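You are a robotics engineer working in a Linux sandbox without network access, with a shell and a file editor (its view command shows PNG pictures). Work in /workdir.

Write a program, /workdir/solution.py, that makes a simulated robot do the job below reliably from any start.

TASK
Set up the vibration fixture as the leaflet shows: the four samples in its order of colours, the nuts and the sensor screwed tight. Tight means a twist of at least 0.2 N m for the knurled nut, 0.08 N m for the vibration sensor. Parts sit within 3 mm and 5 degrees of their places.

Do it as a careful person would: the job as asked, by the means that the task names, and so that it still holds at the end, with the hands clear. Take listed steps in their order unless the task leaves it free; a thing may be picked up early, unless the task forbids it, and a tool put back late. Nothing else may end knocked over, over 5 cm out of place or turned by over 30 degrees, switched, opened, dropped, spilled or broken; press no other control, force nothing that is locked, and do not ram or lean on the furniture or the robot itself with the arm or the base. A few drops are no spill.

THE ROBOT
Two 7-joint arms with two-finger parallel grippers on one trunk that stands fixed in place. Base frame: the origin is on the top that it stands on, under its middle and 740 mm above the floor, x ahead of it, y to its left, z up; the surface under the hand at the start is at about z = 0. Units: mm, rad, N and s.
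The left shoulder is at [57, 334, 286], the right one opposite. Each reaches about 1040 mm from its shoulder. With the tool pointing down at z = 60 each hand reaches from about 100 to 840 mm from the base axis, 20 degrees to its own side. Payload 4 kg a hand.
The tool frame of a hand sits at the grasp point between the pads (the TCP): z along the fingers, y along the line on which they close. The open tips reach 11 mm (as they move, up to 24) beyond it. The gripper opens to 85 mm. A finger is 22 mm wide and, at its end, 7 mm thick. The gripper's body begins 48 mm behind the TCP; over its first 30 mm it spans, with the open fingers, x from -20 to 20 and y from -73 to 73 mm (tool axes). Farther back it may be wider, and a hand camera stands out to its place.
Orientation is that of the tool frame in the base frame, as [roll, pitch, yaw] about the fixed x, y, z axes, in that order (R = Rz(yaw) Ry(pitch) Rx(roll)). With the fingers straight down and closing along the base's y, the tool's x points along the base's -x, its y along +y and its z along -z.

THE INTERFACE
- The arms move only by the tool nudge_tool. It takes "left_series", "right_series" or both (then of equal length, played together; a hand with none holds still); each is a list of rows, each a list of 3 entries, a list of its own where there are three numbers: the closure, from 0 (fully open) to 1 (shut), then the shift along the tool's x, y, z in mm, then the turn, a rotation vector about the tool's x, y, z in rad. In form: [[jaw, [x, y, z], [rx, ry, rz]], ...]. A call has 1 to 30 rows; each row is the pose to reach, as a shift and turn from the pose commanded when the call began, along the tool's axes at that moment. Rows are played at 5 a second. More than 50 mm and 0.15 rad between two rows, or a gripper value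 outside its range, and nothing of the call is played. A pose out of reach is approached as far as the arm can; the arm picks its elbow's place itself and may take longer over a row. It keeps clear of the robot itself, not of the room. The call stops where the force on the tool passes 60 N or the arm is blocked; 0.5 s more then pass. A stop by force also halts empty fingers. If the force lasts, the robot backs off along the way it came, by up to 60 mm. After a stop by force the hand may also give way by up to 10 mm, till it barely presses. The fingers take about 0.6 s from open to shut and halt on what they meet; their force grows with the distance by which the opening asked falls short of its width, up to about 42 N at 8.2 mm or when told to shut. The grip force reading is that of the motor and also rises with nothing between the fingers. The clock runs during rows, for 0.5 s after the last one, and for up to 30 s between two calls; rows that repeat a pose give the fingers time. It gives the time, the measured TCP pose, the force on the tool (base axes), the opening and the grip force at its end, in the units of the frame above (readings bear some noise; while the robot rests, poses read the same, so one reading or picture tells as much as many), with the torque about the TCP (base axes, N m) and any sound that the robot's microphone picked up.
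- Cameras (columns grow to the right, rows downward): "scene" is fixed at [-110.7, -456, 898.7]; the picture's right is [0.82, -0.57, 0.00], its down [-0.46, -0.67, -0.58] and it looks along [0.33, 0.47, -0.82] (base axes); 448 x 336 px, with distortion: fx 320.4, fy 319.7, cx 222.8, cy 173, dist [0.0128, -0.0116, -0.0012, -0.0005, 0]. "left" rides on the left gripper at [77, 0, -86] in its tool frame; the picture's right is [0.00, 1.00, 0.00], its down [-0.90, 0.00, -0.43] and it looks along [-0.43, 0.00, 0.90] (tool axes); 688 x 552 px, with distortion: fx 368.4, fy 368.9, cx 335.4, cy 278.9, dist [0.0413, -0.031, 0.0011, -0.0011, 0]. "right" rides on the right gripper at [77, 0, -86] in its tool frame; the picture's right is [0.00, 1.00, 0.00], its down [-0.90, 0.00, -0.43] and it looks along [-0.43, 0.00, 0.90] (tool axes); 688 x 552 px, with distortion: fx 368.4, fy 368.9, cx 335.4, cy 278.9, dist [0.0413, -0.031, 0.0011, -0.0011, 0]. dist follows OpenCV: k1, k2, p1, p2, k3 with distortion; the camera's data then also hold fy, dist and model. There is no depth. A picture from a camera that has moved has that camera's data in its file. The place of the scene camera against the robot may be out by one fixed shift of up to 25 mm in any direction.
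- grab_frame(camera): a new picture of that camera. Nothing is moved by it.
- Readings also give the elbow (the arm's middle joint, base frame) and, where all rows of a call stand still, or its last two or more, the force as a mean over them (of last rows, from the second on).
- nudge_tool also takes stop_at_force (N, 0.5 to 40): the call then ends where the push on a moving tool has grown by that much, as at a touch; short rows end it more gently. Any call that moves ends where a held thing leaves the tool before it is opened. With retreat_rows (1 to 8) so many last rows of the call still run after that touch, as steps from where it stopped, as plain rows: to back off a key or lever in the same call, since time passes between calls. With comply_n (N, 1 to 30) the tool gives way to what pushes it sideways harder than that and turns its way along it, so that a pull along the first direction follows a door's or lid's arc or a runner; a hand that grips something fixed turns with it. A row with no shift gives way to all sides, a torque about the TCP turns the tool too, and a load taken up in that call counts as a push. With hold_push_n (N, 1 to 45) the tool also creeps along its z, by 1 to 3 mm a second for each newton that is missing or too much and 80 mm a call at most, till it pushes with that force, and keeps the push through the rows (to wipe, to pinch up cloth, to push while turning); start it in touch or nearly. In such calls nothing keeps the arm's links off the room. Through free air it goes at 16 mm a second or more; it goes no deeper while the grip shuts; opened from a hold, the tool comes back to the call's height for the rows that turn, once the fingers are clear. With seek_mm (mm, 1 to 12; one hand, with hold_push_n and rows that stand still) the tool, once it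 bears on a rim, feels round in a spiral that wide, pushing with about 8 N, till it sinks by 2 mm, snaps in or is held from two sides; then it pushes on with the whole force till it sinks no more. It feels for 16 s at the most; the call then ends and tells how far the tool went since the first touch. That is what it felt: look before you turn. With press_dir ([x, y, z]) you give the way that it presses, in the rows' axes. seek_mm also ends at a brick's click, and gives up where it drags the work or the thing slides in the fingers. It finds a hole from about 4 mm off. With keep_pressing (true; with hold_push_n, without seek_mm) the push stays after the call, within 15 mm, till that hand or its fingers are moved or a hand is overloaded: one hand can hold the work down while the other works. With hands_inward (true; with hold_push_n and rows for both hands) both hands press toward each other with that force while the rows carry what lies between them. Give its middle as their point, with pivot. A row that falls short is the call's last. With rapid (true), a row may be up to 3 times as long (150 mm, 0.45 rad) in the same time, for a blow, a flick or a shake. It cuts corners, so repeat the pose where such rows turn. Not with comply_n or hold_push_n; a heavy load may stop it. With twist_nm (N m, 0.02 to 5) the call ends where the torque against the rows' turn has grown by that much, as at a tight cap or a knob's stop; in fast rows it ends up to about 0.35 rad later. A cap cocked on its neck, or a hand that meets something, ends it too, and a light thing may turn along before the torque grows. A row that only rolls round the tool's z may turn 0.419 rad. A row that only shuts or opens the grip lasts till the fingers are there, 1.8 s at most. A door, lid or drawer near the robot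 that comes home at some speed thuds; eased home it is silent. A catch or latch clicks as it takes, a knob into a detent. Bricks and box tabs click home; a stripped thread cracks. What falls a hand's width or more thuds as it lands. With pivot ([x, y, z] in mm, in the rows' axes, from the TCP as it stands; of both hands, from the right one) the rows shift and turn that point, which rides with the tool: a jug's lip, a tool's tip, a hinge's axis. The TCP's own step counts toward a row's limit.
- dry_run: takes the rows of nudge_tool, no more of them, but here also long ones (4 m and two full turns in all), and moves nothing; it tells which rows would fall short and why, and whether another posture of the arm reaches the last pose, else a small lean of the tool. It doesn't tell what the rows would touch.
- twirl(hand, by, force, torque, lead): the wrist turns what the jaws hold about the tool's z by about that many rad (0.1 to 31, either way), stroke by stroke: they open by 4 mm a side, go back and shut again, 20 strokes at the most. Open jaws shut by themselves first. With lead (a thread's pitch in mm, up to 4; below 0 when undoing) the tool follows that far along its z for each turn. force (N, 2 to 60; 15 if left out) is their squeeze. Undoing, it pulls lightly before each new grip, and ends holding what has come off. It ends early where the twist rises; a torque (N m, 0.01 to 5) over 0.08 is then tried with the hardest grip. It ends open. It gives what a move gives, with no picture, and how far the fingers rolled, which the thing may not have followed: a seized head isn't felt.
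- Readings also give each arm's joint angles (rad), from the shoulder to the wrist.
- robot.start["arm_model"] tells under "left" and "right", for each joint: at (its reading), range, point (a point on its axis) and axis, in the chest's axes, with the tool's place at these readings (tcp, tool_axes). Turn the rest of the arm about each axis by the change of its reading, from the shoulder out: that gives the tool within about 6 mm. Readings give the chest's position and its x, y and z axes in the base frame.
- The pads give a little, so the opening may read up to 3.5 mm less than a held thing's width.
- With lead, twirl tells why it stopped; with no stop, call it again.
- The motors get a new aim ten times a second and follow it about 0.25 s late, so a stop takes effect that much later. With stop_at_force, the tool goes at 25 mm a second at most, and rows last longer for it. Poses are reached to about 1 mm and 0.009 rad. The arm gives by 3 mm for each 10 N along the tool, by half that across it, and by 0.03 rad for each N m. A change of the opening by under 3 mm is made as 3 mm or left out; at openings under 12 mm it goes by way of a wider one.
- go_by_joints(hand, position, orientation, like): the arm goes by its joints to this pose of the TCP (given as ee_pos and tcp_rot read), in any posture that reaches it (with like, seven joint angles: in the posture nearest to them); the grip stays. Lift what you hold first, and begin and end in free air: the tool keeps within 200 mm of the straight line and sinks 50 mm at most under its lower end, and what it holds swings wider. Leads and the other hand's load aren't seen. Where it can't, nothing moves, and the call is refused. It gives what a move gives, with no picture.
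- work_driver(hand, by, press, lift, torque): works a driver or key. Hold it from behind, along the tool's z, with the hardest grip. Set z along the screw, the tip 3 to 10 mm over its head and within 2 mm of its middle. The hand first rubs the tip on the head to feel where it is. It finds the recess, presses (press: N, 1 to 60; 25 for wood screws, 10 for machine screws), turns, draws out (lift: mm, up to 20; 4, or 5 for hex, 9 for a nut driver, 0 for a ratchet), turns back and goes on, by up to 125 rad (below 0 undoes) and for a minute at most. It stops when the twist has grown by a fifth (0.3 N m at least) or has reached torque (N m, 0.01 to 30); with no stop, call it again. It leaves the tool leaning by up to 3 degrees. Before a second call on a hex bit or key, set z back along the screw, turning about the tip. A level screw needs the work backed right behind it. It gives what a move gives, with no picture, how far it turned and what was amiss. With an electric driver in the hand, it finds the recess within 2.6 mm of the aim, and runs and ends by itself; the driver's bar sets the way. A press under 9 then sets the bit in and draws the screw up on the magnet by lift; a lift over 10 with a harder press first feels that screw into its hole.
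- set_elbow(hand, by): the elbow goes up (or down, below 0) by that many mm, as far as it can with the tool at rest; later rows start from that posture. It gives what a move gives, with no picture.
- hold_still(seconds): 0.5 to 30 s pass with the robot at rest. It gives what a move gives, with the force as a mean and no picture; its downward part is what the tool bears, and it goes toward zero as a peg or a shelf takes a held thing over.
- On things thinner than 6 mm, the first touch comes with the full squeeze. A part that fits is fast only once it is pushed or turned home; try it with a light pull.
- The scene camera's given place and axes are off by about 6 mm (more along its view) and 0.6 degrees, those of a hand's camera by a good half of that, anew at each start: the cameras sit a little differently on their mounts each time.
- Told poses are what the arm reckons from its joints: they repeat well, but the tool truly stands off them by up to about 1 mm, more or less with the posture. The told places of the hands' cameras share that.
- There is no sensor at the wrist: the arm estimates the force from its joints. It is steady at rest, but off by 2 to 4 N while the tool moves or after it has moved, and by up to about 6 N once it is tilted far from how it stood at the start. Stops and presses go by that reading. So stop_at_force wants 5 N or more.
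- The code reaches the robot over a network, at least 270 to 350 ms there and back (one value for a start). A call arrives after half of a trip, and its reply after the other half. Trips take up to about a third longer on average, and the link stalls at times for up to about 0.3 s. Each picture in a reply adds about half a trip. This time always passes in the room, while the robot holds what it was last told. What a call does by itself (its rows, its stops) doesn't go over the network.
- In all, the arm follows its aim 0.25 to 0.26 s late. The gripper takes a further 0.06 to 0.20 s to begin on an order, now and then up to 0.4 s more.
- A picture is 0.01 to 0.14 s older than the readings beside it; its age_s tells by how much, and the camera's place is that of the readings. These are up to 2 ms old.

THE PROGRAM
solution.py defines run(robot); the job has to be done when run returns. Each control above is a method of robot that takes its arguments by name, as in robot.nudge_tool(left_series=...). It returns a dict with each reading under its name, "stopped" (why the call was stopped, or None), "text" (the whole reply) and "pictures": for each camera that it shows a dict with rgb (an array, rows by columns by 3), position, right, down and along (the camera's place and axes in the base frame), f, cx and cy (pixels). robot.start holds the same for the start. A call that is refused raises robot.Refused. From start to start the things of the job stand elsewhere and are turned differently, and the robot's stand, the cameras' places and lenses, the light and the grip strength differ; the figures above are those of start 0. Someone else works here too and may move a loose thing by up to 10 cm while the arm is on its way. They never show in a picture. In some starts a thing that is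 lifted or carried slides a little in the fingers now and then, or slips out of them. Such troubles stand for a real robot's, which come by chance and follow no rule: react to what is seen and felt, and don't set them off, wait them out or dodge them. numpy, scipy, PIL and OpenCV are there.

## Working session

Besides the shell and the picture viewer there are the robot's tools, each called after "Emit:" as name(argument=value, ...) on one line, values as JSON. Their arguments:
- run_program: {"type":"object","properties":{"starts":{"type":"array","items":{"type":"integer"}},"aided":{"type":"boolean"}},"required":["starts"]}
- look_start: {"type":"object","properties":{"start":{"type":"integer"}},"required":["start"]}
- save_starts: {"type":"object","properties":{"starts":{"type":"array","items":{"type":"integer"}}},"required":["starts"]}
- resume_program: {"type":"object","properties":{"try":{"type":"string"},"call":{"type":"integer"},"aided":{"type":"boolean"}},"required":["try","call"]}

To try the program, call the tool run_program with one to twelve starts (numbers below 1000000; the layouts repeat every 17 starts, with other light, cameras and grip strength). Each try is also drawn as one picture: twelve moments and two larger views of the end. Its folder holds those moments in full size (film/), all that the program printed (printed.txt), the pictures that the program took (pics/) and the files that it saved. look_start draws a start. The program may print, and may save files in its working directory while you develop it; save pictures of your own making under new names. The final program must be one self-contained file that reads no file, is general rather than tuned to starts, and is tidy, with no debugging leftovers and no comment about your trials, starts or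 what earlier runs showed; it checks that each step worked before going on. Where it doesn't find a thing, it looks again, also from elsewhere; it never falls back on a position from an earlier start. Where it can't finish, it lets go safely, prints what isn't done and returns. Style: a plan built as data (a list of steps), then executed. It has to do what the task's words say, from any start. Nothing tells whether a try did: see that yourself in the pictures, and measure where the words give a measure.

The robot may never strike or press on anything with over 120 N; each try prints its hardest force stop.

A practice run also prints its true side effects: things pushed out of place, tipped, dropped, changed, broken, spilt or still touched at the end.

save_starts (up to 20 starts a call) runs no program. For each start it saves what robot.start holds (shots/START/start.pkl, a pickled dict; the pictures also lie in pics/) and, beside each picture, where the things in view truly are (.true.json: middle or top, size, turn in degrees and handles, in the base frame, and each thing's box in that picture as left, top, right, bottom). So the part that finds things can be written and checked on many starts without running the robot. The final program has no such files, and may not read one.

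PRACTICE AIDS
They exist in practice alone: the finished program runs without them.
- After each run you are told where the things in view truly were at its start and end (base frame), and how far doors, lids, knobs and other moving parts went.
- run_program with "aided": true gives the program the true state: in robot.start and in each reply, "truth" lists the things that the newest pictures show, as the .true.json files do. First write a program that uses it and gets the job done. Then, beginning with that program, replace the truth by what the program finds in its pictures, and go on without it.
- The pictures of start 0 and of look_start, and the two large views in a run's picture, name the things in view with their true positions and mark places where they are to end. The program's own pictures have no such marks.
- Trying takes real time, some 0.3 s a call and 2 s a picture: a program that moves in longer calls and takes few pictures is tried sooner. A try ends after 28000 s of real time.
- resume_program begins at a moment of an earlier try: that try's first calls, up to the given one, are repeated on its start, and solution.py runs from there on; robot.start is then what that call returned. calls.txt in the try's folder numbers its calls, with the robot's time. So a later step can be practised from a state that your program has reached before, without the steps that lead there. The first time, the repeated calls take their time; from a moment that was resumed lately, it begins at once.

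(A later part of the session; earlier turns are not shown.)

Emit:
run_program(starts=[2,3,8,15,16,7], aided=true)

```text
start 2: the program ran to its end; ended at 2122 s after 961 calls; force stops 0; side effects: none; picture: runs/017_start2/film.png
truly, at the start (base frame, mm): vee saddle middle [345.0, -167.0, 10.0], turned -92.0 degrees; clamp bar middle [170.0, 84.0, 6.0], turned 2.0 degrees; vee saddle middle [310.0, -11.0, 10.0], turned -5.0 degrees; clamp bar middle [80.0, 195.0, 6.0], turned -38.0 degrees; red mated pair middle [181.0, -498.0, 13.0], turned -113.0 degrees; blue mated pair middle [356.0, -337.0, 13.0], turned -99.0 degrees; white mated pair middle [215.0, -633.0, 13.0], turned 35.0 degrees; green mated pair middle [440.0, -580.0, 13.0], turned 158.0 degrees; sensor block middle [343.0, -573.0, 14.0], turned -108.0 degrees; lot tag middle [354.0, -480.0, 31.0], turned -106.0 degrees; knurled nut middle [103.0, -95.0, 8.0], turned 147.0 degrees; knurled nut middle [91.0, -199.0, 8.0], turned 92.0 degrees; knurled nut middle [114.0, -580.0, 8.0], turned -1.0 degrees; vibration sensor middle [6.0, -489.0, 9.0], turned 136.0 degrees; leaflet middle [537.0, -54.0, 133.0], turned -88.0 degrees
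truly, at the end (base frame, mm): vee saddle middle [218.0, -199.0, 28.0], turned -90.0 degrees; clamp bar middle [217.0, -200.0, 55.0], turned -90.0 degrees; vee saddle middle [282.0, -199.0, 28.0], turned -90.0 degrees; clamp bar middle [281.0, -200.0, 55.0], turned 90.0 degrees; red mated pair middle [249.0, -136.0, 40.0], turned -90.0 degrees; blue mated pair middle [249.0, -178.0, 40.0], turned -90.0 degrees; white mated pair middle [250.0, -220.0, 40.0], turned 90.0 degrees; green mated pair middle [250.0, -262.0, 40.0], turned -90.0 degrees; sensor block middle [164.0, -155.0, 32.0], turned 91.0 degrees; lot tag middle [159.0, -249.0, 41.0], turned -90.0 degrees; knurled nut middle [218.0, -296.0, 69.0], turned 148.0 degrees; knurled nut middle [218.0, -104.0, 69.0], turned 87.0 degrees; knurled nut middle [282.0, -104.0, 69.0], turned 87.0 degrees; knurled nut middle [282.0, -296.0, 69.0], turned 105.0 degrees; vibration sensor middle [164.0, -155.0, 55.0], turned -2.0 degrees
Mishap: the nut was not between the fingers as it should be
ALL DONE

start 3: the program ran to its end; ended at 1990 s after 915 calls; force stops 0; side effects: none; picture: runs/017_start3/film.png
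truly, at the start (base frame, mm): vee saddle middle [197.0, 234.0, 10.0], turned 11.0 degrees; clamp bar middle [241.0, 361.0, 6.0], turned -8.0 degrees; vee saddle middle [394.0, 171.0, 10.0], turned -80.0 degrees; clamp bar middle [409.0, 475.0, 6.0], turned 153.0 degrees; red mated pair middle [189.0, -363.0, 13.0], turned 72.0 degrees; blue mated pair middle [147.0, 44.0, 13.0], turned 46.0 degrees; white mated pair middle [24.0, -171.0, 13.0], turned 62.0 degrees; green mated pair middle [174.0, -176.0, 13.0], turned 170.0 degrees; sensor block middle [436.0, -205.0, 14.0], turned 31.0 degrees; lot tag middle [379.0, -353.0, 31.0], turned -82.0 degrees; knurled nut middle [424.0, -65.0, 8.0], turned 10.0 degrees; knurled nut middle [326.0, -151.0, 8.0], turned 20.0 degrees; knurled nut middle [366.0, -211.0, 8.0], turned -106.0 degrees; knurled nut middle [332.0, -282.0, 8.0], turned 18.0 degrees; vibration sensor middle [321.0, -85.0, 9.0], turned 30.0 degrees; leaflet middle [577.0, 117.0, 133.0], turned -90.0 degrees
truly, at the end (base frame, mm): vee saddle middle [332.0, 51.0, 28.0], turned -90.0 degrees; clamp bar middle [267.0, 50.0, 55.0], turned -90.0 degrees; vee saddle middle [268.0, 51.0, 28.0], turned -90.0 degrees; clamp bar middle [331.0, 51.0, 55.0], turned 90.0 degrees; red mated pair middle [301.0, 114.0, 40.0], turned -90.0 degrees; blue mated pair middle [301.0, 72.0, 40.0], turned 90.0 degrees; white mated pair middle [300.0, 30.0, 40.0], turned 90.0 degrees; green mated pair middle [299.0, -12.0, 40.0], turned -90.0 degrees; sensor block middle [214.0, 95.0, 32.0], turned 89.0 degrees; lot tag middle [210.0, 0.0, 41.0], turned -90.0 degrees; knurled nut middle [332.0, 146.0, 69.0], turned -54.0 degrees; knurled nut middle [332.0, -46.0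, 69.0], turned -9.0 degrees; knurled nut middle [268.0, -46.0, 69.0], turned -107.0 degrees; knurled nut middle [268.0, 146.0, 69.0], turned -88.0 degrees; vibration sensor middle [214.0, 95.0, 55.0], turned 59.0 degrees
Mishap: the bar was not between the fingers as it should be
Mishap: the sensor was not between the fingers as it should be
ALL DONE

start 8: the program ran to its end; ended at 2622 s after 1164 calls; force stops 0; side effects: none; picture: runs/017_start8/film.png
truly, at the start (base frame, mm): vee saddle middle [237.0, 268.0, 10.0], turned 159.0 degrees; clamp bar middle [281.0, 408.0, 6.0], turned -3.0 degrees; vee saddle middle [260.0, 341.0, 10.0], turned 0.0 degrees; clamp bar middle [258.0, 581.0, 6.0], turned -13.0 degrees; red mated pair middle [43.0, -130.0, 13.0], turned -144.0 degrees; blue mated pair middle [324.0, -242.0, 13.0], turned 164.0 degrees; white mated pair middle [177.0, -37.0, 13.0], turned -93.0 degrees; green mated pair middle [211.0, -107.0, 13.0], turned -77.0 degrees; sensor block middle [371.0, 128.0, 14.0], turned 160.0 degrees; lot tag middle [246.0, -227.0, 31.0], turned -68.0 degrees; knurled nut middle [361.0, 67.0, 8.0], turned -178.0 degrees; knurled nut middle [136.0, -219.0, 8.0], turned 114.0 degrees; knurled nut middle [355.0, 6.0, 8.0], turned -103.0 degrees; vibration sensor middle [276.0, -398.0, 9.0], turned -86.0 degrees; leaflet middle [524.0, 199.0, 133.0], turned -91.0 degrees; tag holder middle [246.0, -227.0, 12.0], turned -68.0 degrees
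truly, at the end (base frame, mm): vee saddle middle [281.0, 100.0, 28.0], turned 90.0 degrees; clamp bar middle [281.0, 408.0, 6.0], turned -3.0 degrees; vee saddle middle [218.0, 100.0, 28.0], turned -90.0 degrees; clamp bar middle [258.0, 581.0, 6.0], turned -13.0 degrees; red mated pair middle [246.0, 163.0, 41.0], turned -90.0 degrees; blue mated pair middle [324.0, -242.0, 13.0], turned 164.0 degrees; white mated pair middle [177.0, -37.0, 13.0], turned -93.0 degrees; green mated pair middle [211.0, -107.0, 13.0], turned -77.0 degrees; sensor block middle [371.0, 128.0, 14.0], turned 160.0 degrees; lot tag middle [246.0, -227.0, 31.0], turned -68.0 degrees; knurled nut middle [361.0, 67.0, 8.0], turned -178.0 degrees; knurled nut middle [136.0, -219.0, 8.0], turned 114.0 degrees; knurled nut middle [355.0, 6.0, 8.0], turned -103.0 degrees; vibration sensor middle [276.0, -398.0, 9.0], turned -86.0 degrees; tag holder middle [246.0, -227.0, 12.0], turned -68.0 degrees
Mishap: the red sample is not in its place
Mishap: no red sample is to be found
Mishap: no red sample is to be found
Mishap: no red sample is to be found
Mishap: no red sample is to be found
Mishap: no red sample is to be found
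Mishap: no red sample is to be found
Mishap: no red sample is to be found
FAIL 2 red sample Trouble('8 tries have failed')

start 15: the program ran to its end; ended at 1335 s after 776 calls; force stops 0; side effects: wv nut2 is still touched; picture: runs/017_start15/film.png
truly, at the start (base frame, mm): vee saddle middle [304.0, 356.0, 10.0], turned -156.0 degrees; clamp bar middle [206.0, 180.0, 6.0], turned 5.0 degrees; vee saddle middle [260.0, 86.0, 10.0], turned -9.0 degrees; clamp bar middle [328.0, 249.0, 6.0], turned 170.0 degrees; red mated pair middle [-5.0, -196.0, 13.0], turned -124.0 degrees; blue mated pair middle [177.0, -446.0, 13.0], turned 99.0 degrees; white mated pair middle [316.0, -573.0, 13.0], turned -141.0 degrees; green mated pair middle [198.0, -350.0, 13.0], turned -117.0 degrees; sensor block middle [423.0, -301.0, 14.0], turned 166.0 degrees; lot tag middle [317.0, -446.0, 31.0], turned -63.0 degrees; knurled nut middle [86.0, -111.0, 8.0], turned -176.0 degrees; knurled nut middle [399.0, -362.0, 8.0], turned -43.0 degrees; knurled nut middle [359.0, -267.0, 8.0], turned -88.0 degrees; vibration sensor middle [-21.0, -330.0, 9.0], turned -146.0 degrees; leaflet middle [492.0, -26.0, 133.0], turned -91.0 degrees; tag holder middle [317.0, -446.0, 12.0], turned -63.0 degrees
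truly, at the end (base frame, mm): vee saddle middle [218.0, -99.0, 28.0], turned 90.0 degrees; clamp bar middle [219.0, -100.0, 56.0], turned 90.0 degrees; vee saddle middle [282.0, -99.0, 28.0], turned -90.0 degrees; clamp bar middle [283.0, -100.0, 56.0], turned 90.0 degrees; red mated pair middle [251.0, -36.0, 41.0], turned -90.0 degrees; blue mated pair middle [250.0, -78.0, 41.0], turned -90.0 degrees; white mated pair middle [250.0, -120.0, 41.0], turned -90.0 degrees; green mated pair middle [250.0, -162.0, 41.0], turned -90.0 degrees; sensor block middle [423.0, -301.0, 14.0], turned 166.0 degrees; lot tag middle [317.0, -446.0, 31.0], turned -63.0 degrees; knurled nut middle [86.0, -111.0, 8.0], turned -176.0 degrees; knurled nut middle [283.0, -1.0, 86.0], turned 119.0 degrees; knurled nut middle [359.0, -267.0, 8.0], turned -88.0 degrees; vibration sensor middle [-21.0, -330.0, 9.0], turned -146.0 degrees; leaflet middle [492.0, -26.0, 133.0], turned -91.0 degrees
Mishap: the nut does not take its thread
Mishap: the nut does not take its thread
Mishap: the nut does not take its thread
Mishap: the nut does not take its thread
Mishap: the nut does not take its thread
Mishap: the nut does not take its thread
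Mishap: the nut does not take its thread
Mishap: the nut does not take its thread
FAIL 8 nut Trouble('8 tries have failed')

start 16: the program ran to its end; ended at 4173 s after 1834 calls; force stops 0; side effects: none; picture: runs/017_start16/film.png
truly, at the start (base frame, mm): vee saddle middle [224.0, 272.0, 10.0], turned 41.0 degrees; clamp bar middle [537.0, 311.0, 6.0], turned -45.0 degrees; vee saddle middle [456.0, 290.0, 10.0], turned -60.0 degrees; clamp bar middle [606.0, 350.0, 6.0], turned -35.0 degrees; red mated pair middle [231.0, -91.0, 13.0], turned -132.0 degrees; blue mated pair middle [-24.0, 104.0, 13.0], turned 151.0 degrees; white mated pair middle [126.0, -143.0, 13.0], turned -40.0 degrees; green mated pair middle [-76.0, -153.0, 13.0], turned 36.0 degrees; sensor block middle [-101.0, -17.0, 14.0], turned -39.0 degrees; lot tag middle [152.0, -257.0, 31.0], turned -127.0 degrees; knurled nut middle [441.0, 33.0, 8.0], turned -76.0 degrees; knurled nut middle [30.0, -140.0, 8.0], turned -15.0 degrees; knurled nut middle [238.0, -202.0, 8.0], turned 151.0 degrees; vibration sensor middle [307.0, -90.0, 9.0], turned -61.0 degrees; leaflet middle [559.0, -57.0, 133.0], turned -133.0 degrees; tag holder middle [152.0, -257.0, 12.0], turned -127.0 degrees
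truly, at the end (base frame, mm): vee saddle middle [341.0, 84.0, 28.0], turned 45.0 degrees; clamp bar middle [340.0, 84.0, 56.0], turned -135.0 degrees; vee saddle middle [296.0, 129.0, 28.0], turned -135.0 degrees; clamp bar middle [295.0, 129.0, 56.0], turned -135.0 degrees; red mated pair middle [364.0, 151.0, 41.0], turned 45.0 degrees; blue mated pair middle [334.0, 122.0, 41.0], turned 45.0 degrees; white mated pair middle [304.0, 92.0, 41.0], turned 45.0 degrees; green mated pair middle [275.0, 62.0, 41.0], turned -135.0 degrees; sensor block middle [-101.0, -17.0, 14.0], turned -39.0 degrees; lot tag middle [152.0, -257.0, 31.0], turned -127.0 degrees; knurled nut middle [363.0, 197.0, 69.0], turned 14.0 degrees; knurled nut middle [-178.0, -248.0, 13.0], turned -131.0 degrees; knurled nut middle [273.0, 16.0, 69.0], turned -134.0 degrees; vibration sensor middle [307.0, -90.0, 9.0], turned -61.0 degrees; tag holder middle [152.0, -257.0, 12.0], turned -127.0 degrees
Mishap: the bar is no longer where it was
Mishap: the left arm stopped in row 6 (left hand): the held thing left the tool; the commanded pose is now the
Mishap: the left arm stopped in row 4 (left hand): the held thing left the tool; the commanded pose is now the
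Mishap: no nut is to be found
Mishap: no nut is to be found
Mishap: no nut is to be found
Mishap: no hand can get at the nut
Mishap: no nut is to be found
Mishap: no hand can get at the nut
Mishap: no nut is to be found
Mishap: no nut is to be found
FAIL 11 nut Trouble('8 tries have failed')

start 7: the program ran to its end; ended at 1924 s after 901 calls; force stops 0; side effects: none; picture: runs/017_start7/film.png
truly, at the start (base frame, mm): vee saddle middle [234.0, 208.0, 10.0], turned -163.0 degrees; clamp bar middle [327.0, 333.0, 6.0], turned 0.0 degrees; vee saddle middle [321.0, 293.0, 10.0], turned 0.0 degrees; clamp bar middle [286.0, 486.0, 6.0], turned -161.0 degrees; red mated pair middle [252.0, -180.0, 13.0], turned -11.0 degrees; blue mated pair middle [214.0, -314.0, 13.0], turned 142.0 degrees; white mated pair middle [280.0, -435.0, 13.0], turned 97.0 degrees; green mated pair middle [355.0, -170.0, 13.0], turned -75.0 degrees; sensor block middle [428.0, 115.0, 14.0], turned 58.0 degrees; lot tag middle [337.0, -297.0, 31.0], turned -63.0 degrees; knurled nut middle [404.0, -31.0, 8.0], turned 132.0 degrees; knurled nut middle [116.0, -60.0, 8.0], turned -40.0 degrees; knurled nut middle [-7.0, -259.0, 8.0], turned -30.0 degrees; knurled nut middle [401.0, -87.0, 8.0], turned 100.0 degrees; vibration sensor middle [406.0, -334.0, 9.0], turned 137.0 degrees; leaflet middle [574.0, 142.0, 133.0], turned -88.0 degrees
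truly, at the end (base frame, mm): vee saddle middle [332.0, 51.0, 28.0], turned 90.0 degrees; clamp bar middle [332.0, 50.0, 55.0], turned 90.0 degrees; vee saddle middle [268.0, 51.0, 28.0], turned 90.0 degrees; clamp bar middle [268.0, 50.0, 55.0], turned 90.0 degrees; red mated pair middle [299.0, 114.0, 40.0], turned -90.0 degrees; blue mated pair middle [300.0, 72.0, 40.0], turned -90.0 degrees; white mated pair middle [300.0, 30.0, 40.0], turned 90.0 degrees; green mated pair middle [300.0, -12.0, 40.0], turned -90.0 degrees; sensor block middle [292.0, 280.0, 14.0], turned 133.0 degrees; lot tag middle [337.0, -297.0, 31.0], turned -63.0 degrees; knurled nut middle [332.0, -46.0, 69.0], turned 67.0 degrees; knurled nut middle [268.0, 146.0, 69.0], turned -118.0 degrees; knurled nut middle [268.0, -46.0, 69.0], turned 64.0 degrees; knurled nut middle [332.0, 146.0, 69.0], turned 44.0 degrees; leaflet middle [575.0, 142.0, 133.0], turned -88.0 degrees
Mishap: the saddle is no longer where it was
Mishap: the left arm stopped in row 6 (left hand): the held thing left the tool; the commanded pose is now the
Mishap: the left arm stopped in row 6 (left hand): the held thing left the tool; the commanded pose is now the
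Mishap: the left hand finds no way to [   8. -229.   87.]
Mishap: the left arm stopped in row 5 (left hand): the held thing left the tool; the commanded pose is now the
Mishap: the block can't be made out in the fingers
Mishap: the block was not between the fingers as it should be
Mishap: the block was not between the fingers as it should be
Mishap: the block was not between the fingers as it should be
Mishap: the block was not between the fingers as it should be
Mishap: the block was not between the fingers as it should be
Mishap: the block was not between the fingers as it should be
FAIL 16 block Trouble('8 tries have failed')
```

```bash
cd /workdir; awk '/=== STEP 2 /,/Mishap: the red sample is not/' runs/017_start8/log.txt | cut -c1-210 | tail -60
```

```text
[  360] 141 nudge l22  t=341 [  59.2 -132.2   97. ] F [-1.5  0.3  2.3] M [-0.02 -0.01 -0.08] w 85.2 q [1.332, 0.761, -0.272, 1.513, 0.066, 1.094, -0.75] 
[  361] 142 nudge l1  t=342 [  51.8 -142.7   95.1] F [-1.3 -0.4  1. ] M [ 0.14 -0.08 -0.15] w 85.2 q  
[  361] 143 PIC 32 left
[  362]     fit sample [ 0.04 -0.32  0.  ] [ 0.    0.   -0.12] 0.84
[  362]     sure red sample 0.77 moved 0.3
[  362]     fit sample [-1.52 -0.32  0.  ] [ 0.    0.   -0.55] 0.82
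[  362]     sure red sample 0.76 moved 0.3
[  363] 144 nudge l2  t=344 [  51.8 -142.7   95.2] F [-1.2 -0.4  0.9] M [ 0.14 -0.08 -0.16] w 42.4 q  
[  365] 145 nudge l14 {'stop_at_force': 10.0} t=348 [  46.2 -133.8   33.1] F [-2.5  2.1  1.3] M [-0.25 -0.59  0.19] w 42.4 q [1.342, 0.873, -0.286, 1.546, 0.096, 0.955, -0.675] 
[  366] 146 PIC 33 left
[  366]     fit sample [-0.12  0.02 -0.16] [0.   0.   0.07] 0.79
[  368] 147 nudge l2  t=350 [  46.3 -133.9   33.5] F [-2.5  1.9  1.6] M [-0.26 -0.58  0.19] w 26.8 q  
[  370] 148 nudge l6  t=352 [  52.4 -142.5   96.2] F [ 1.  -1.6  0. ] M [ 0.26  0.15 -0.14] w 26.8 q  
[  371] 149 PIC 34 left
[  371]     fit sample [-0.07  0.29 -0.03] [-0.01  0.15 -0.14] 0.72
[  371]     fit sample [ 0.06  0.3  -0.17] [-0.01  0.08 -0.14] 0.71
[  371]   HOLD [0.01 0.29 0.71] [0.04 0.15 0.13] true-est red mated pair [-0.13 -0.63 -0.01] tilt 0
[  376] 151 nudge l19  t=358 [256.7 162.3 102.8] F [-1.3  0.9  2.4] M [-0.15 -0.23  0.14] w 26.8 q [0.501, 0.401, -0.054, 2.211, -0.164, 0.756, -0.417] 
[  376] > line_up 
[  378] 152 PIC 35 left
[  378]     fit sample [-3.72 -0.13 -0.08] [-0.03  0.52  0.12] 0.67
[  378]     fit sample [-0.11 -0.   -2.65] [-0.02 -0.2   0.12] 0.62
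[  378]   HOLD [ 3.63  0.16 -0.15] [0.04 0.67 0.01] true-est red mated pair [-2.15 -0.43  3.73] tilt 1
[  378]     fit PLATE [-0.12  0.18 -0.05] [ 0.11 -0.09  0.01] 0.70
[  379] 153 nudge l3  t=360 [251.2 163.4  85.7] F [ 0.8 -0.3  1.9] M [ 0.08 -0.11  0.12] w 26.8 q  
[  380] 154 PIC 36 left
[  380]     fit sample [-0.11  0.06 -0.03] [-0.01  0.13  0.02] 0.64
[  380]     fit sample [ 0.09  0.04 -0.3 ] [-0.02  0.07 -0.01] 0.66
[  380]     fit sample [0.11 0.05 3.67] [-0.02  0.07 -0.  ] 0.66
[  380]     fit sample [0.12 0.06 3.2 ] [-0.02  4.89 -0.1 ] 0.49
[  380]     fit sample [0.07 0.04 3.67] [-0.02 -5.56  0.01] 0.67
[  380]     fit sample [0.04 0.26 4.97] [ 0.   -0.33 -0.07] 0.34
[  380]     fit sample [0.01 0.   2.83] [-0.03 -2.94  0.08] 0.31
[  380]     fit sample [ 0.    0.06 -0.01] [ 0.04  2.61 -0.15] 0.42
[  380]   HOLD [ 3.75  0.22 -0.16] [ 0.04  0.81 -0.01] true-est red mated pair [-2.88 -0.27  3.21] tilt 1
[  380]     fit PLATE [ 0.01 -0.07 -0.16] [ 0.1  -0.1  -0.02] 0.69
[  382] 155 nudge l1  t=362 [251.5 163.4  86.7] F [-0.8 -0.2  1.6] M [ 0.12 -0.31 -0.05] w 26.8 q  
[  385] 156 nudge l10 {'stop_at_force': 7.0} t=365 [250.4 163.6  63.4] F [-0.5  0.   0.3] M [ 0.02 -0.19  0.09] w 26.8 q [0.494, 0.503, -0.068, 2.264, -0.187, 0.606, -0.391]  stopped in row 10 (left hand): the 
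[  386] 157 nudge l2  t=366 [250.4 163.6  63.4] F [-0.5 -0.2  0.7] M [ 0.01 -0.2   0.1 ] w 32.0 q  
[  386] > leave 
[  387] 158 nudge l3 {'stop_at_force': 15} t=368 [250.7 163.   77.8] F [-1.   0.3  1.5] M [-0.03 -0.26 -0.13] w 32.0 q  
[  389] 159 nudge l3  t=369 [251.  163.4 136.1] F [0.1 0.  0.6] M [ 0.02 -0.05 -0.1 ] w 32.0 q  
[  390] 160 nudge l2  t=371 [251.2 163.2 135.3] F [0.3 0.5 0.9] M [-0.1  -0.01 -0.06] w 85.2 q  
[  391] 161 PIC 37 left
[  391] > confirm 
[  391]     fit PLATE [-0.29  0.12  0.  ] [ 0.08 -0.1   0.01] 0.72
[  391]     fit sample [-3.63  0.25  0.95] [-0.06 -0.   -0.04] 0.78
[  395] 163 nudge l22  t=377 [292.  186.6 136.2] F [ 1.1 -0.9  1.4] M [ 0.07  0.03 -0.09] w 85.2 q [-0.211, 0.421, -0.689, 2.147, 0.049, 0.833, 2.016] 
[  395] 164 nudge l1  t=378 [293.8 188.2 136.5] F [-1.4 -1.1  2.9] M [ 0.15 -0.28 -0.04] w 85.2 q  
[  396] 165 PIC 38 left
[  396]     fit PLATE [0.14 0.29 0.43] [-0.06 -0.05  0.03] 0.96
[  397]     fit sample [-4.52  0.29  0.2 ] [-0.1  -0.16 -0.04] 0.99
[  400] 167 nudge l15  t=383 [289.1 720.3 412.9] F [0.6 0.1 2. ] M [0.06 0.03 0.01] w 85.2 q [-1.086, 0.342, -0.07, 1.103, 0.024, 1.695, 2.168] 
[  404] 169 nudge r22  t=389 [335.5  58.3 409.6] F [0.4 0.9 0.2] M [-0.15 -0.01  0.05] w 85.2 q [0.721, 0.445, -0.133, 0.993, -0.197, 1.759, 1.618] 
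[  405] 170 nudge r9  t=392 [294.1 136.6 137.3] F [1.5 0.3 1.1] M [-0.07 -0.04  0.  ] w 85.2 q [0.838, 0.691, -0.168, 1.487, -0.208, 1.004, 1.765] 
[  406] 171 PIC 39 right
[  406]     fit PLATE [-0.05  0.29  0.3 ] [-0.09 -0.04  0.06] 0.95
[  406]     fit sample [-4.5   0.26  0.21] [-0.07 -0.19 -0.09] 0.99
[  406] < TROUBLE confirm the red sample is not in its place
[  406] PRINT Mishap: the red sample is not in its place
```

```bash
cd /workdir && awk '/=== STEP 8 /,/Mishap/' runs/017_start15/log.txt | cut -c1-230 | head -75
```

```text
[  664] === STEP 8 nut call 324
[  665]   move cost 1.5 stop False 1s
[  665] > take right nut [ 398. -361.    8.] grip 0
[  668] 326 nudge r9  t=666 [ 397.9 -360.9   92.4] F [-1.7 -0.7 -0.6] M [ 0.1  -0.35  0.01] w 84.8 q [0.585, 0.564, 0.942, 2.185, -0.703, 0.731, -1.513] 
[  669] 327 PIC 75 right
[  669]     fit NUT [0.16 0.17 0.  ] [0. 0. 0.] 0.73
[  669]     sure nut 0.85 moved 0.2
[  669]     fit NUT [0.17 0.17 0.  ] [0. 0. 0.] 0.73
[  669]     sure nut 0.85 moved 0.2
[  671] 328 nudge r2  t=669 [ 397.7 -362.4   92.4] F [-1.  -0.4 -0.7] M [ 0.06 -0.35 -0.12] w 41.3 q  
[  674] 329 nudge r15 {'stop_at_force': 10.0} t=673 [ 398.6 -363.3   27.3] F [ 1.7 -0.6  0.4] M [0.19 0.07 0.17] w 41.3 q [0.424, 0.698, 0.737, 2.229, -0.942, 0.562, -1.316] 
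[  675] 330 PIC 76 right
[  675]     fit NUT [ 0.    0.24 -0.04] [0.   0.   0.01] 0.99
[  677] 331 nudge r2  t=675 [ 398.4 -363.4   27.8] F [ 1.7 -0.4 -0.8] M [0.11 0.17 0.11] w 25.9 q  
[  679] 332 nudge r6  t=677 [ 398.6 -361.2   92.8] F [-0.5 -0.4 -1.6] M [ 0.23 -0.3   0.04] w 25.9 q  
[  680] 333 PIC 77 right
[  680]     fit NUT [-0.39  0.8  -0.01] [-0.02  0.14  0.01] 0.74
[  680]     fit NUT [ 0.03  0.78 -0.57] [-0.02 -0.11  0.  ] 0.79
[  680]   HOLD [-1.06  0.8  -0.25] [ 0.02  0.14 -0.01] true-est knurled nut [-0.42 -0.39  0.76] tilt 0
[  687] 335 nudge r22  t=683 [282.5  -2.7 118.6] F [ 0.4  0.5 -1.8] M [-0.11 -0.09 -0.01] w 25.9 q [1.164, 0.464, 0.269, 1.962, -0.185, 0.74, -0.517] 
[  687] > line_up 
[  688] 336 PIC 78 right
[  688]     fit NUT [ 0.01 -0.03 -0.01] [-0.02  0.07  0.  ] 0.88
[  688]     fit NUT [ 0.03 -0.03 -0.05] [-0.02  0.12  0.  ] 0.88
[  688]   HOLD [-1.07  0.78 -0.24] [ 0.04  0.21 -0.01] true-est knurled nut [ 0.07 -0.73  0.83] tilt 1
[  688]     fit PLATE [ 0.19 -0.45  0.12] [ 0.1  -0.05  0.01] 0.58
[  690] 337 nudge r3  t=685 [283.4  -3.6 102.9] F [-2.1  0.2 -0.8] M [-0.06 -0.4   0.17] w 25.9 q  
[  691] 338 PIC 79 right
[  691]     fit NUT [ 0.06 -0.   -0.01] [-0.02 -0.16  0.  ] 0.95
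[  691]     fit NUT [ 0.06  0.   -0.06] [-0.02 -0.15  0.  ] 0.97
[  691]   HOLD [-1.13  0.77 -0.23] [ 0.06  0.05 -0.01] true-est knurled nut [-0.19 -0.29  0.18] tilt 0
[  691]     fit PLATE [0.34 1.47 0.06] [0.04 0.01 0.07] 0.54
[  693] 339 nudge r1  t=687 [283.   -1.9 101.9] F [-1.7 -0.7 -1.5] M [ 0.11 -0.39  0.  ] w 25.9 q  
[  694] 340 PIC 80 right
[  694]     fit NUT [ 0.02 -0.04 -0.01] [-0.03 -0.03  0.  ] 0.94
[  694]     fit NUT [ 0.05 -0.04 -0.08] [-0.03 -0.01  0.  ] 0.94
[  694]   HOLD [-1.15  0.73 -0.21] [ 0.09  0.02 -0.02] true-est knurled nut [ 0.14 -0.28  0.84] tilt 0
[  694]     fit PLATE [0.32 1.67 0.  ] [0.02 0.02 0.06] 0.55
[  695] 341 nudge r1  t=688 [283.4  -1.9 102.3] F [-2.  -0.5 -1.6] M [ 0.19 -0.42 -0.06] w 25.9 q  
[  697] 342 nudge r6 {'stop_at_force': 7.0} t=690 [283.2  -1.7  99.9] F [-0.6 -0.8  0. ] M [ 0.11 -0.24  0.  ] w 25.9 q   stopped in row 5 (right hand): the force on the tool changed by as much as was asked; 
[  701] 343 nudge r6 {'hold_push_n': 7.0} t=693 [284.3  -0.4  99.7] F [-0.1  0.2  5.5] M [ 0.   -0.3   0.02] w 25.9 q  
[  704] 344 nudge r7 {'stop_at_force': 10.0} t=696 [283.5  -1.  106.5] F [ 0.1 -0.9 -1.4] M [ 0.23 -0.17 -0.02] w 25.9 q [1.457, 0.553, 0.693, 1.984, -0.506, 0.778, -1.803] 
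[  706] 345 nudge r6  t=698 [283.5  -1.1 106.3] F [-0.5 -0.1 -0.9] M [ 0.08 -0.16  0.11] w 25.9 q  
[  706] > line_up 
[  707] 346 PIC 81 right
[  707]     fit NUT [ 0.12  0.01 -0.01] [-0.01  0.52  0.  ] 0.95
[  707]     fit NUT [ 0.04  0.   -0.01] [-0.01  0.88  0.  ] 0.94
[  707]   HOLD [-1.28  0.74 -0.2 ] [ 0.09  0.54 -0.02] true-est knurled nut [ 0.31 -0.46  0.51] tilt 1
[  707]     fit PLATE [0.31 1.59 0.1 ] [0.02 0.02 0.05] 0.54
[  709] 347 nudge r1  t=699 [284.   -2.1 101.8] F [ 0.   0.7 -1.6] M [-0.13 -0.12  0.1 ] w 25.9 q  
[  710] 348 PIC 82 right
[  710]     fit NUT [-0.02 -0.04 -0.01] [-0.01  0.18  0.  ] 0.97
[  710]     fit NUT [ 0.05 -0.04 -0.14] [-0.01  0.24  0.  ] 0.97
[  710]   HOLD [-1.25  0.7  -0.19] [ 0.1   0.73 -0.02] true-est knurled nut [ 0.31 -0.02  0.18] tilt 1
[  710]     fit PLATE [0.33 1.25 0.11] [0.06 0.   0.06] 0.54
[  711] 349 nudge r1  t=701 [283.2  -1.3 103.1] F [ 0.5 -0.3 -1.6] M [ 0.07 -0.07  0.11] w 25.9 q  
[  713] 350 nudge r6 {'stop_at_force': 7.0} t=703 [283.5  -1.4  99.7] F [ 0.   0.6 -1.2] M [-0.1  -0.05  0.07] w 25.9 q   stopped in row 6 (right hand): the force on the tool changed by as much as was asked; 
[  716] 351 nudge r5 {'hold_push_n': 7.0} t=706 [284.6  -0.1  99.3] F [ 1.7 -0.5  7.4] M [-0.03 -0.06  0.08] w 25.9 q  
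[  718] 352 nudge r7 {'stop_at_force': 10.0} t=708 [283.   -1.1 105.6] F [ 0.9 -1.6 -0.8] M [0.25 0.01 0.  ] w 25.9 q [0.852, 0.501, -0.154, 1.951, 0.099, 0.705, -2.004] 
[  720] 353 nudge r5  t=710 [283.3  -1.4 105.6] F [-0.1 -0.6 -0.6] M [ 0.12 -0.13 -0.02] w 25.9 q  
[  720] > line_up 
[  721] 354 PIC 83 right
[  721]     fit NUT [ 0.07  0.02 -0.01] [-0.    0.11  0.  ] 0.94
[  721]     fit NUT [ 0.04  0.01 -0.02] [-0.    0.23  0.  ] 0.96
[  721]   HOLD [-1.32  0.72 -0.17] [ 0.1   0.83 -0.02] true-est knurled nut [-0.34 -0.32 -0.34] tilt 1
[  721]     fit PLATE [0.12 1.51 0.06] [0.04 0.01 0.02] 0.54
[  722] 355 nudge r1  t=711 [283.4  -1.3 102.4] F [-0.1  0.9 -0.6] M [-0.08 -0.18  0.06] w 25.9 q  
[  723] 356 PIC 84 right
[  723]     fit NUT [-0.   -0.04 -0.01] [-0.01  0.05  0.  ] 0.96
[  723]     fit NUT [ 0.04 -0.04 -0.08] [-0.01  0.06  0.  ] 0.96
[  723]   HOLD [-1.32  0.68 -0.16] [ 0.11  0.88 -0.03] true-est knurled nut [0.33 0.31 0.64] tilt 1
[  723]     fit PLATE [0.07 1.61 0.13] [0.05 0.01 0.05] 0.53
[  725] 357 nudge r1  t=713 [284.4  -1.9 102.3] F [-0.7  0.7 -0.6] M [-0.07 -0.27  0.16] w 25.9 q  
[  727] 358 nudge r6 {'stop_at_force': 7.0} t=715 [284.3  -1.6  99.7] F [-1.9 -0.4 -1.2] M [ 0.09 -0.37  0.13] w 25.9 q   stopped in row 6 (right hand): the force on the tool changed by as much as was asked; 
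[  731] 359 nudge r5 {'hold_push_n': 7.0} t=718 [285.8  -0.7  99.6] F [ 1.6 -1.4  5.5] M [0.26 0.04 0.05] w 25.9 q  
```

```bash
cd /workdir && awk '/=== STEP 11 /,0' runs/017_start16/log.txt | grep -vE " fit |PIC|nudge" | cut -c1-220 | head -60
```

```text
[ 1189] === STEP 11 nut call 558
[ 1206] 569 set_e  {'hand': 'left', 'by': 12.343250307159451} t=1160 [291.7 719.8 408.5] F [-0.2  2.  -1.9] M [-0.24 -0.09  0.05] w 84.8 q [-0.67, 0.365, 0.606, 1.129, -0.213, 1.707, 2.356] 
[ 1220] 578 dry right hand would fall short: row 3 (row 3: joint 4 at its end (1 is at the shoulder); short by 13.0 
[ 1221] 579 dry right hand would fall short: row 3 (row 3: joint 4 at its end (1 is at the shoulder); short by 13.0 
[ 1221] 580 dry right hand would fall short: row 3 (row 3: joint 4 at its end (1 is at the shoulder); short by 13.0 
[ 1231] 584 set_e  {'hand': 'left', 'by': 5.645690222657549} t=1189 [291.8 719.9 408.3] F [-1.9 -0.3  1. ] M [ 0.12 -0.41  0.05] w 84.8 q [-0.723, 0.356, 0.517, 1.127, -0.18, 1.7, 2.328] 
[ 1246] > AFRESH left [ 1.41  0.61 -0.62  1.24 -0.2   1.47  1.74]
[ 1255] 597 go_by  {'hand': 'left', 'position': [470.0, 230.0, 430.0]} t=1218 [470.1 230.4 429.9] F [-1.2  0.3 -0.5] M [-0.01 -0.22  0.14] w 84.8 q [0.227, 0.271, -0.012, 1.145, 0.002, 1.728, 1.208] 
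[ 1255] < afresh [ 0.23  0.27 -0.01  1.15  0.    1.73  1.21]
[ 1298] 620 set_e  {'hand': 'right', 'by': 29.79647466357312} t=1280 [181.7 298.3 321.1] F [-1.5 -2.7  1.2] M [ 0.24 -0.28 -0.12] w 85.1 q [1.23, 0.614, -0.003, 1.031, -0.318, 1.246, -0.649] 
[ 1323]   SEARCH [('nut', None)]
[ 1385] 666 set_e  {'hand': 'right', 'by': 10.210612564075404} t=1388 [ 290.7 -720.   411. ] F [-0.3  0.1 -0.4] M [-0.13  0.06 -0.08] w 85.1 q [-0.696, 0.358, 0.56, 1.124, -0.188, 1.705, 2.34] 
[ 1393] 672 set_e  {'hand': 'left', 'by': 11.968628227079762} t=1400 [317.7 623.4 230.1] F [-1.9 -0.9 -0.8] M [ 0.34 -0.27 -0.02] w 84.8 q [-0.77, 0.274, 0.112, 1.799, -0.04, 1.07, 0.38] 
[ 1485]   SEARCH [('nut', None)]
[ 1485] PRINT Mishap: no nut is to be found
[ 1485] > recover 
[ 1507] 729 set_e  {'hand': 'left', 'by': 41.03417240515125} t=1542 [ 183.2 -175.3  345.5] F [-0.9  1.3 -0.1] M [ 0.01 -0.17  0.02] w 84.8 q [0.953, 0.634, -0.503, 0.951, 0.016, 1.674, 1.768] 
[ 1524] 739 set_e  {'hand': 'left', 'by': 12.711143117887104} t=1562 [267.2 468.5 293.2] F [-2.3  2.5  0.1] M [-0.17 -0.36  0.22] w 84.8 q [-0.487, 0.257, 0.143, 1.73, -0.023, 1.649, -0.871] 
[ 1573] 766 set_e  {'hand': 'left', 'by': 32.68057374682007} t=1630 [ -68.2 -244.2  347.5] F [-1.7  0.2 -1.1] M [ 0.05 -0.28  0.02] w 84.8 q [1.655, 0.483, -0.148, 1.138, -0.021, 1.258, 0.323] 
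[ 1588] 775 set_e  {'hand': 'left', 'by': 9.06435380808989} t=1650 [292.6 721.2 407.9] F [-0.2  0.2 -0.9] M [ 0.16 -0.13 -0.1 ] w 84.8 q [-0.684, 0.365, 0.583, 1.127, -0.204, 1.702, 2.351] 
[ 1607] 786 set_e  {'hand': 'right', 'by': 15.034842218138579} t=1674 [ 290.3 -719.7  409.9] F [ 0.4 -0.7 -0.1] M [-0.04  0.15  0.01] w 85.1 q [-0.654, 0.368, 0.635, 1.126, -0.22, 1.712, 2.363] 
[ 1608] 787 set_e  {'hand': 'left', 'by': 5.142530184039515} t=1676 [292.6 721.3 407.8] F [-1.9  1.4 -1.1] M [ 0.   -0.37 -0.06] w 84.8 q [-0.714, 0.361, 0.532, 1.126, -0.185, 1.698, 2.335] 
[ 1624]   SEARCH [('nut', None)]
[ 1657] 809 set_e  {'hand': 'right', 'by': 5.680505357226707} t=1732 [ 290.4 -719.8  409.9] F [-0.2 -1.  -0.6] M [ 0.04  0.04 -0.01] w 85.1 q [-0.696, 0.36, 0.564, 1.126, -0.192, 1.707, 2.339] 
[ 1692] 827 set_e  {'hand': 'right', 'by': 8.146841208662181} t=1773 [ 289.6 -719.5  410.4] F [ 1.3 -1.5 -0.1] M [0.11 0.29 0.12] w 85.1 q [-0.641, 0.367, 0.653, 1.131, -0.218, 1.709, 2.368] 
[ 1701] 833 set_e  {'hand': 'left', 'by': 16.11352446753108} t=1784 [318.4 620.8 230.4] F [-1.8  1.7  0.7] M [-0.12 -0.26  0.12] w 84.8 q [-0.218, 0.337, 0.836, 1.817, -0.279, 1.114, 0.628] 
[ 1703] 835 set_e  {'hand': 'left', 'by': 14.929531384240477} t=1786 [318.3 620.8 230.3] F [-1.8  1.8  0.8] M [-0.15 -0.29  0.13] w 84.8 q [-0.218, 0.337, 0.836, 1.817, -0.279, 1.114, 0.628] 
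[ 1711] 841 set_e  {'hand': 'left', 'by': 38.61395512752074} t=1796 [492.1 756.2 232.5] F [-0.6  2.2 -0.9] M [-0.27 -0.09 -0.09] w 84.8 q [-0.489, 0.841, 0.738, 0.944, -0.524, 1.517, -2.073] 
[ 1759] 866 set_e  {'hand': 'right', 'by': 6.335713411900201} t=1857 [ 289.7 -719.6  410.3] F [ 1.4 -1.1 -0.6] M [ 0.05  0.22 -0.26] w 85.1 q [-0.679, 0.36, 0.585, 1.129, -0.194, 1.705, 2.347] 
[ 1787]   SEARCH [('nut', None)]
[ 1787] PRINT Mishap: no nut is to be found
[ 1787] > recover 
[ 1822] 900 set_e  {'hand': 'left', 'by': 5.285721439528402} t=1936 [291.9 719.6 409. ] F [-1.1  2.2 -1.3] M [-0.2  -0.21 -0.01] w 84.8 q [-0.693, 0.363, 0.569, 1.126, -0.199, 1.707, 2.351] 
[ 1872] 927 set_e  {'hand': 'left', 'by': 8.727464679939999} t=2000 [288.6 720.3 408.9] F [ 0.8  1.7 -0.3] M [-0.23  0.   -0.07] w 84.8 q [-0.696, 0.36, 0.565, 1.129, -0.19, 1.705, 2.351] 
[ 1880] 934 set_e  {'hand': 'right', 'by': 13.262986874985359} t=2012 [  66.  -107.5  293. ] F [-1.   0.4 -0.1] M [-0.03 -0.23  0.09] w 85.1 q [0.731, 0.279, -0.813, 1.805, -0.003, 1.599, 0.464] 
[ 1883] 936 set_e  {'hand': 'right', 'by': 12.590499298916257} t=2015 [  66.  -107.6  292.9] F [0.5 1.1 0.3] M [-0.06 -0.02 -0.18] w 85.1 q [1.269, 0.194, -0.129, 1.82, -0.103, 1.613, 0.653] 
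[ 1907]   SEARCH [('nut', None)]
[ 1927] 957 set_e  {'hand': 'left', 'by': 22.399638741075023} t=2068 [732.1 231.3 226.1] F [-1.7  1.5 -0.9] M [-0.11 -0.3  -0.06] w 84.8 q [0.332, 0.934, 0.211, 0.682, 0.099, 1.449, -1.264] 
[ 1935] 963 dry left hand would fall short: row 5 (row 5: joint 6 at its end (1 is at the shoulder); short by 17.0 m
[ 1936] 964 dry left hand would fall short: row 4 (row 4: joint 6 at its end (1 is at the shoulder); short by 17.0 m
[ 1951] 971 set_e  {'hand': 'right', 'by': 36.533292762775204} t=2099 [ 70.4 162.3 225.2] F [ 0.3 -3.1  1.3] M [ 0.53 -0.01 -0.17] w 85.1 q [1.101, 0.581, -0.461, 1.433, -0.031, 1.199, 1.656] 
[ 1970] 982 set_e  {'hand': 'right', 'by': 32.22537386408612} t=2120 [429.9 130.7 226.8] F [-0.4  0.   2. ] M [-0.06  0.05 -0.04] w 85.1 q [1.127, 0.723, 0.192, 1.101, 0.157, 1.309, -1.546] 
[ 1978] 987 dry left hand would fall short: row 27 (row 27: joint 6 at its end (1 is at the shoulder); short by 43.0
[ 1978] 988 dry left hand would fall short: row 26 (row 26: joint 6 at its end (1 is at the shoulder); short by 41.0
[ 1979] 989 dry left hand would fall short: row 26 (row 26: joint 6 at its end (1 is at the shoulder); short by 15.0
[ 2009] 1005 dry right hand would fall short: row 26 (row 26: joint 6 at its end (1 is at the shoulder); short by 9.0
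[ 2010] > AFRESH right [-0.79  0.35  0.39  1.12 -0.13  1.7   2.29]
[ 2016] 1008 go_by  {'hand': 'right', 'position': [470.0, -230.0, 430.0]} t=2180 [ 469.8 -230.6  429.9] F [-0.1  0.6  0.6] M [-0.1   0.05  0.  ] w 85.1 q [0.251, 0.269, 0.019, 1.148, 0.0, 1.728, 1.206] 
[ 2016] < afresh [0.25 0.27 0.02 1.15 0.   1.73 1.21]
[ 2022] 1013 dry right hand would fall short: row 4 (row 4: joint 6 at its end (1 is at the shoulder); short by 9.0 m
[ 2023] > AFRESH right [ 1.42  0.87 -0.95  1.13  0.42  1.55  1.96]
[ 2024] 1014 dry right hand would fall short: row 4 (row 4: joint 6 at its end (1 is at the shoulder); short by 9.0 m
[ 2024] 1015 dry right hand would fall short: row 4 (row 4: joint 6 at its end (1 is at the shoulder); short by 9.0 m
[ 2034] 1019 go_by  {'hand': 'right', 'position': [470.0, -230.0, 430.0]} t=2203 [ 470.3 -230.3  430.5] F [ 0.3 -0.7 -0.5] M [ 0.07  0.13 -0.02] w 85.1 q [0.206, 0.271, -0.04, 1.147, 0.009, 1.726, 1.196] 
[ 2034] < afresh [ 0.21  0.27 -0.04  1.15  0.01  1.73  1.2 ]
[ 2055] > AFRESH left [ 0.77  0.41  0.83  2.19 -0.02  1.29 -2.09]
[ 2063] 1035 go_by  {'hand': 'left', 'position': [470.0, 230.0, 430.0]} t=2243 [470.4 229.9 430.2] F [-1.4  0.9 -2.3] M [-0.07 -0.32  0.01] w 84.8 q [0.248, 0.267, 0.014, 1.152, 0.0, 1.721, 1.204] 
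[ 2063] < afresh [0.25 0.27 0.01 1.15 0.   1.72 1.2 ]
[ 2071] > AFRESH left [ 1.33  0.61 -0.68  1.82 -0.43  0.75  1.15]
[ 2080] 1043 go_by  {'hand': 'left', 'position': [470.0, 230.0, 430.0]} t=2265 [469.3 230.2 429.9] F [-2.9  0.6 -1. ] M [-0.05 -0.46  0.03] w 84.8 q [0.229, 0.265, -0.009, 1.152, 0.0, 1.723, 1.206] 
```

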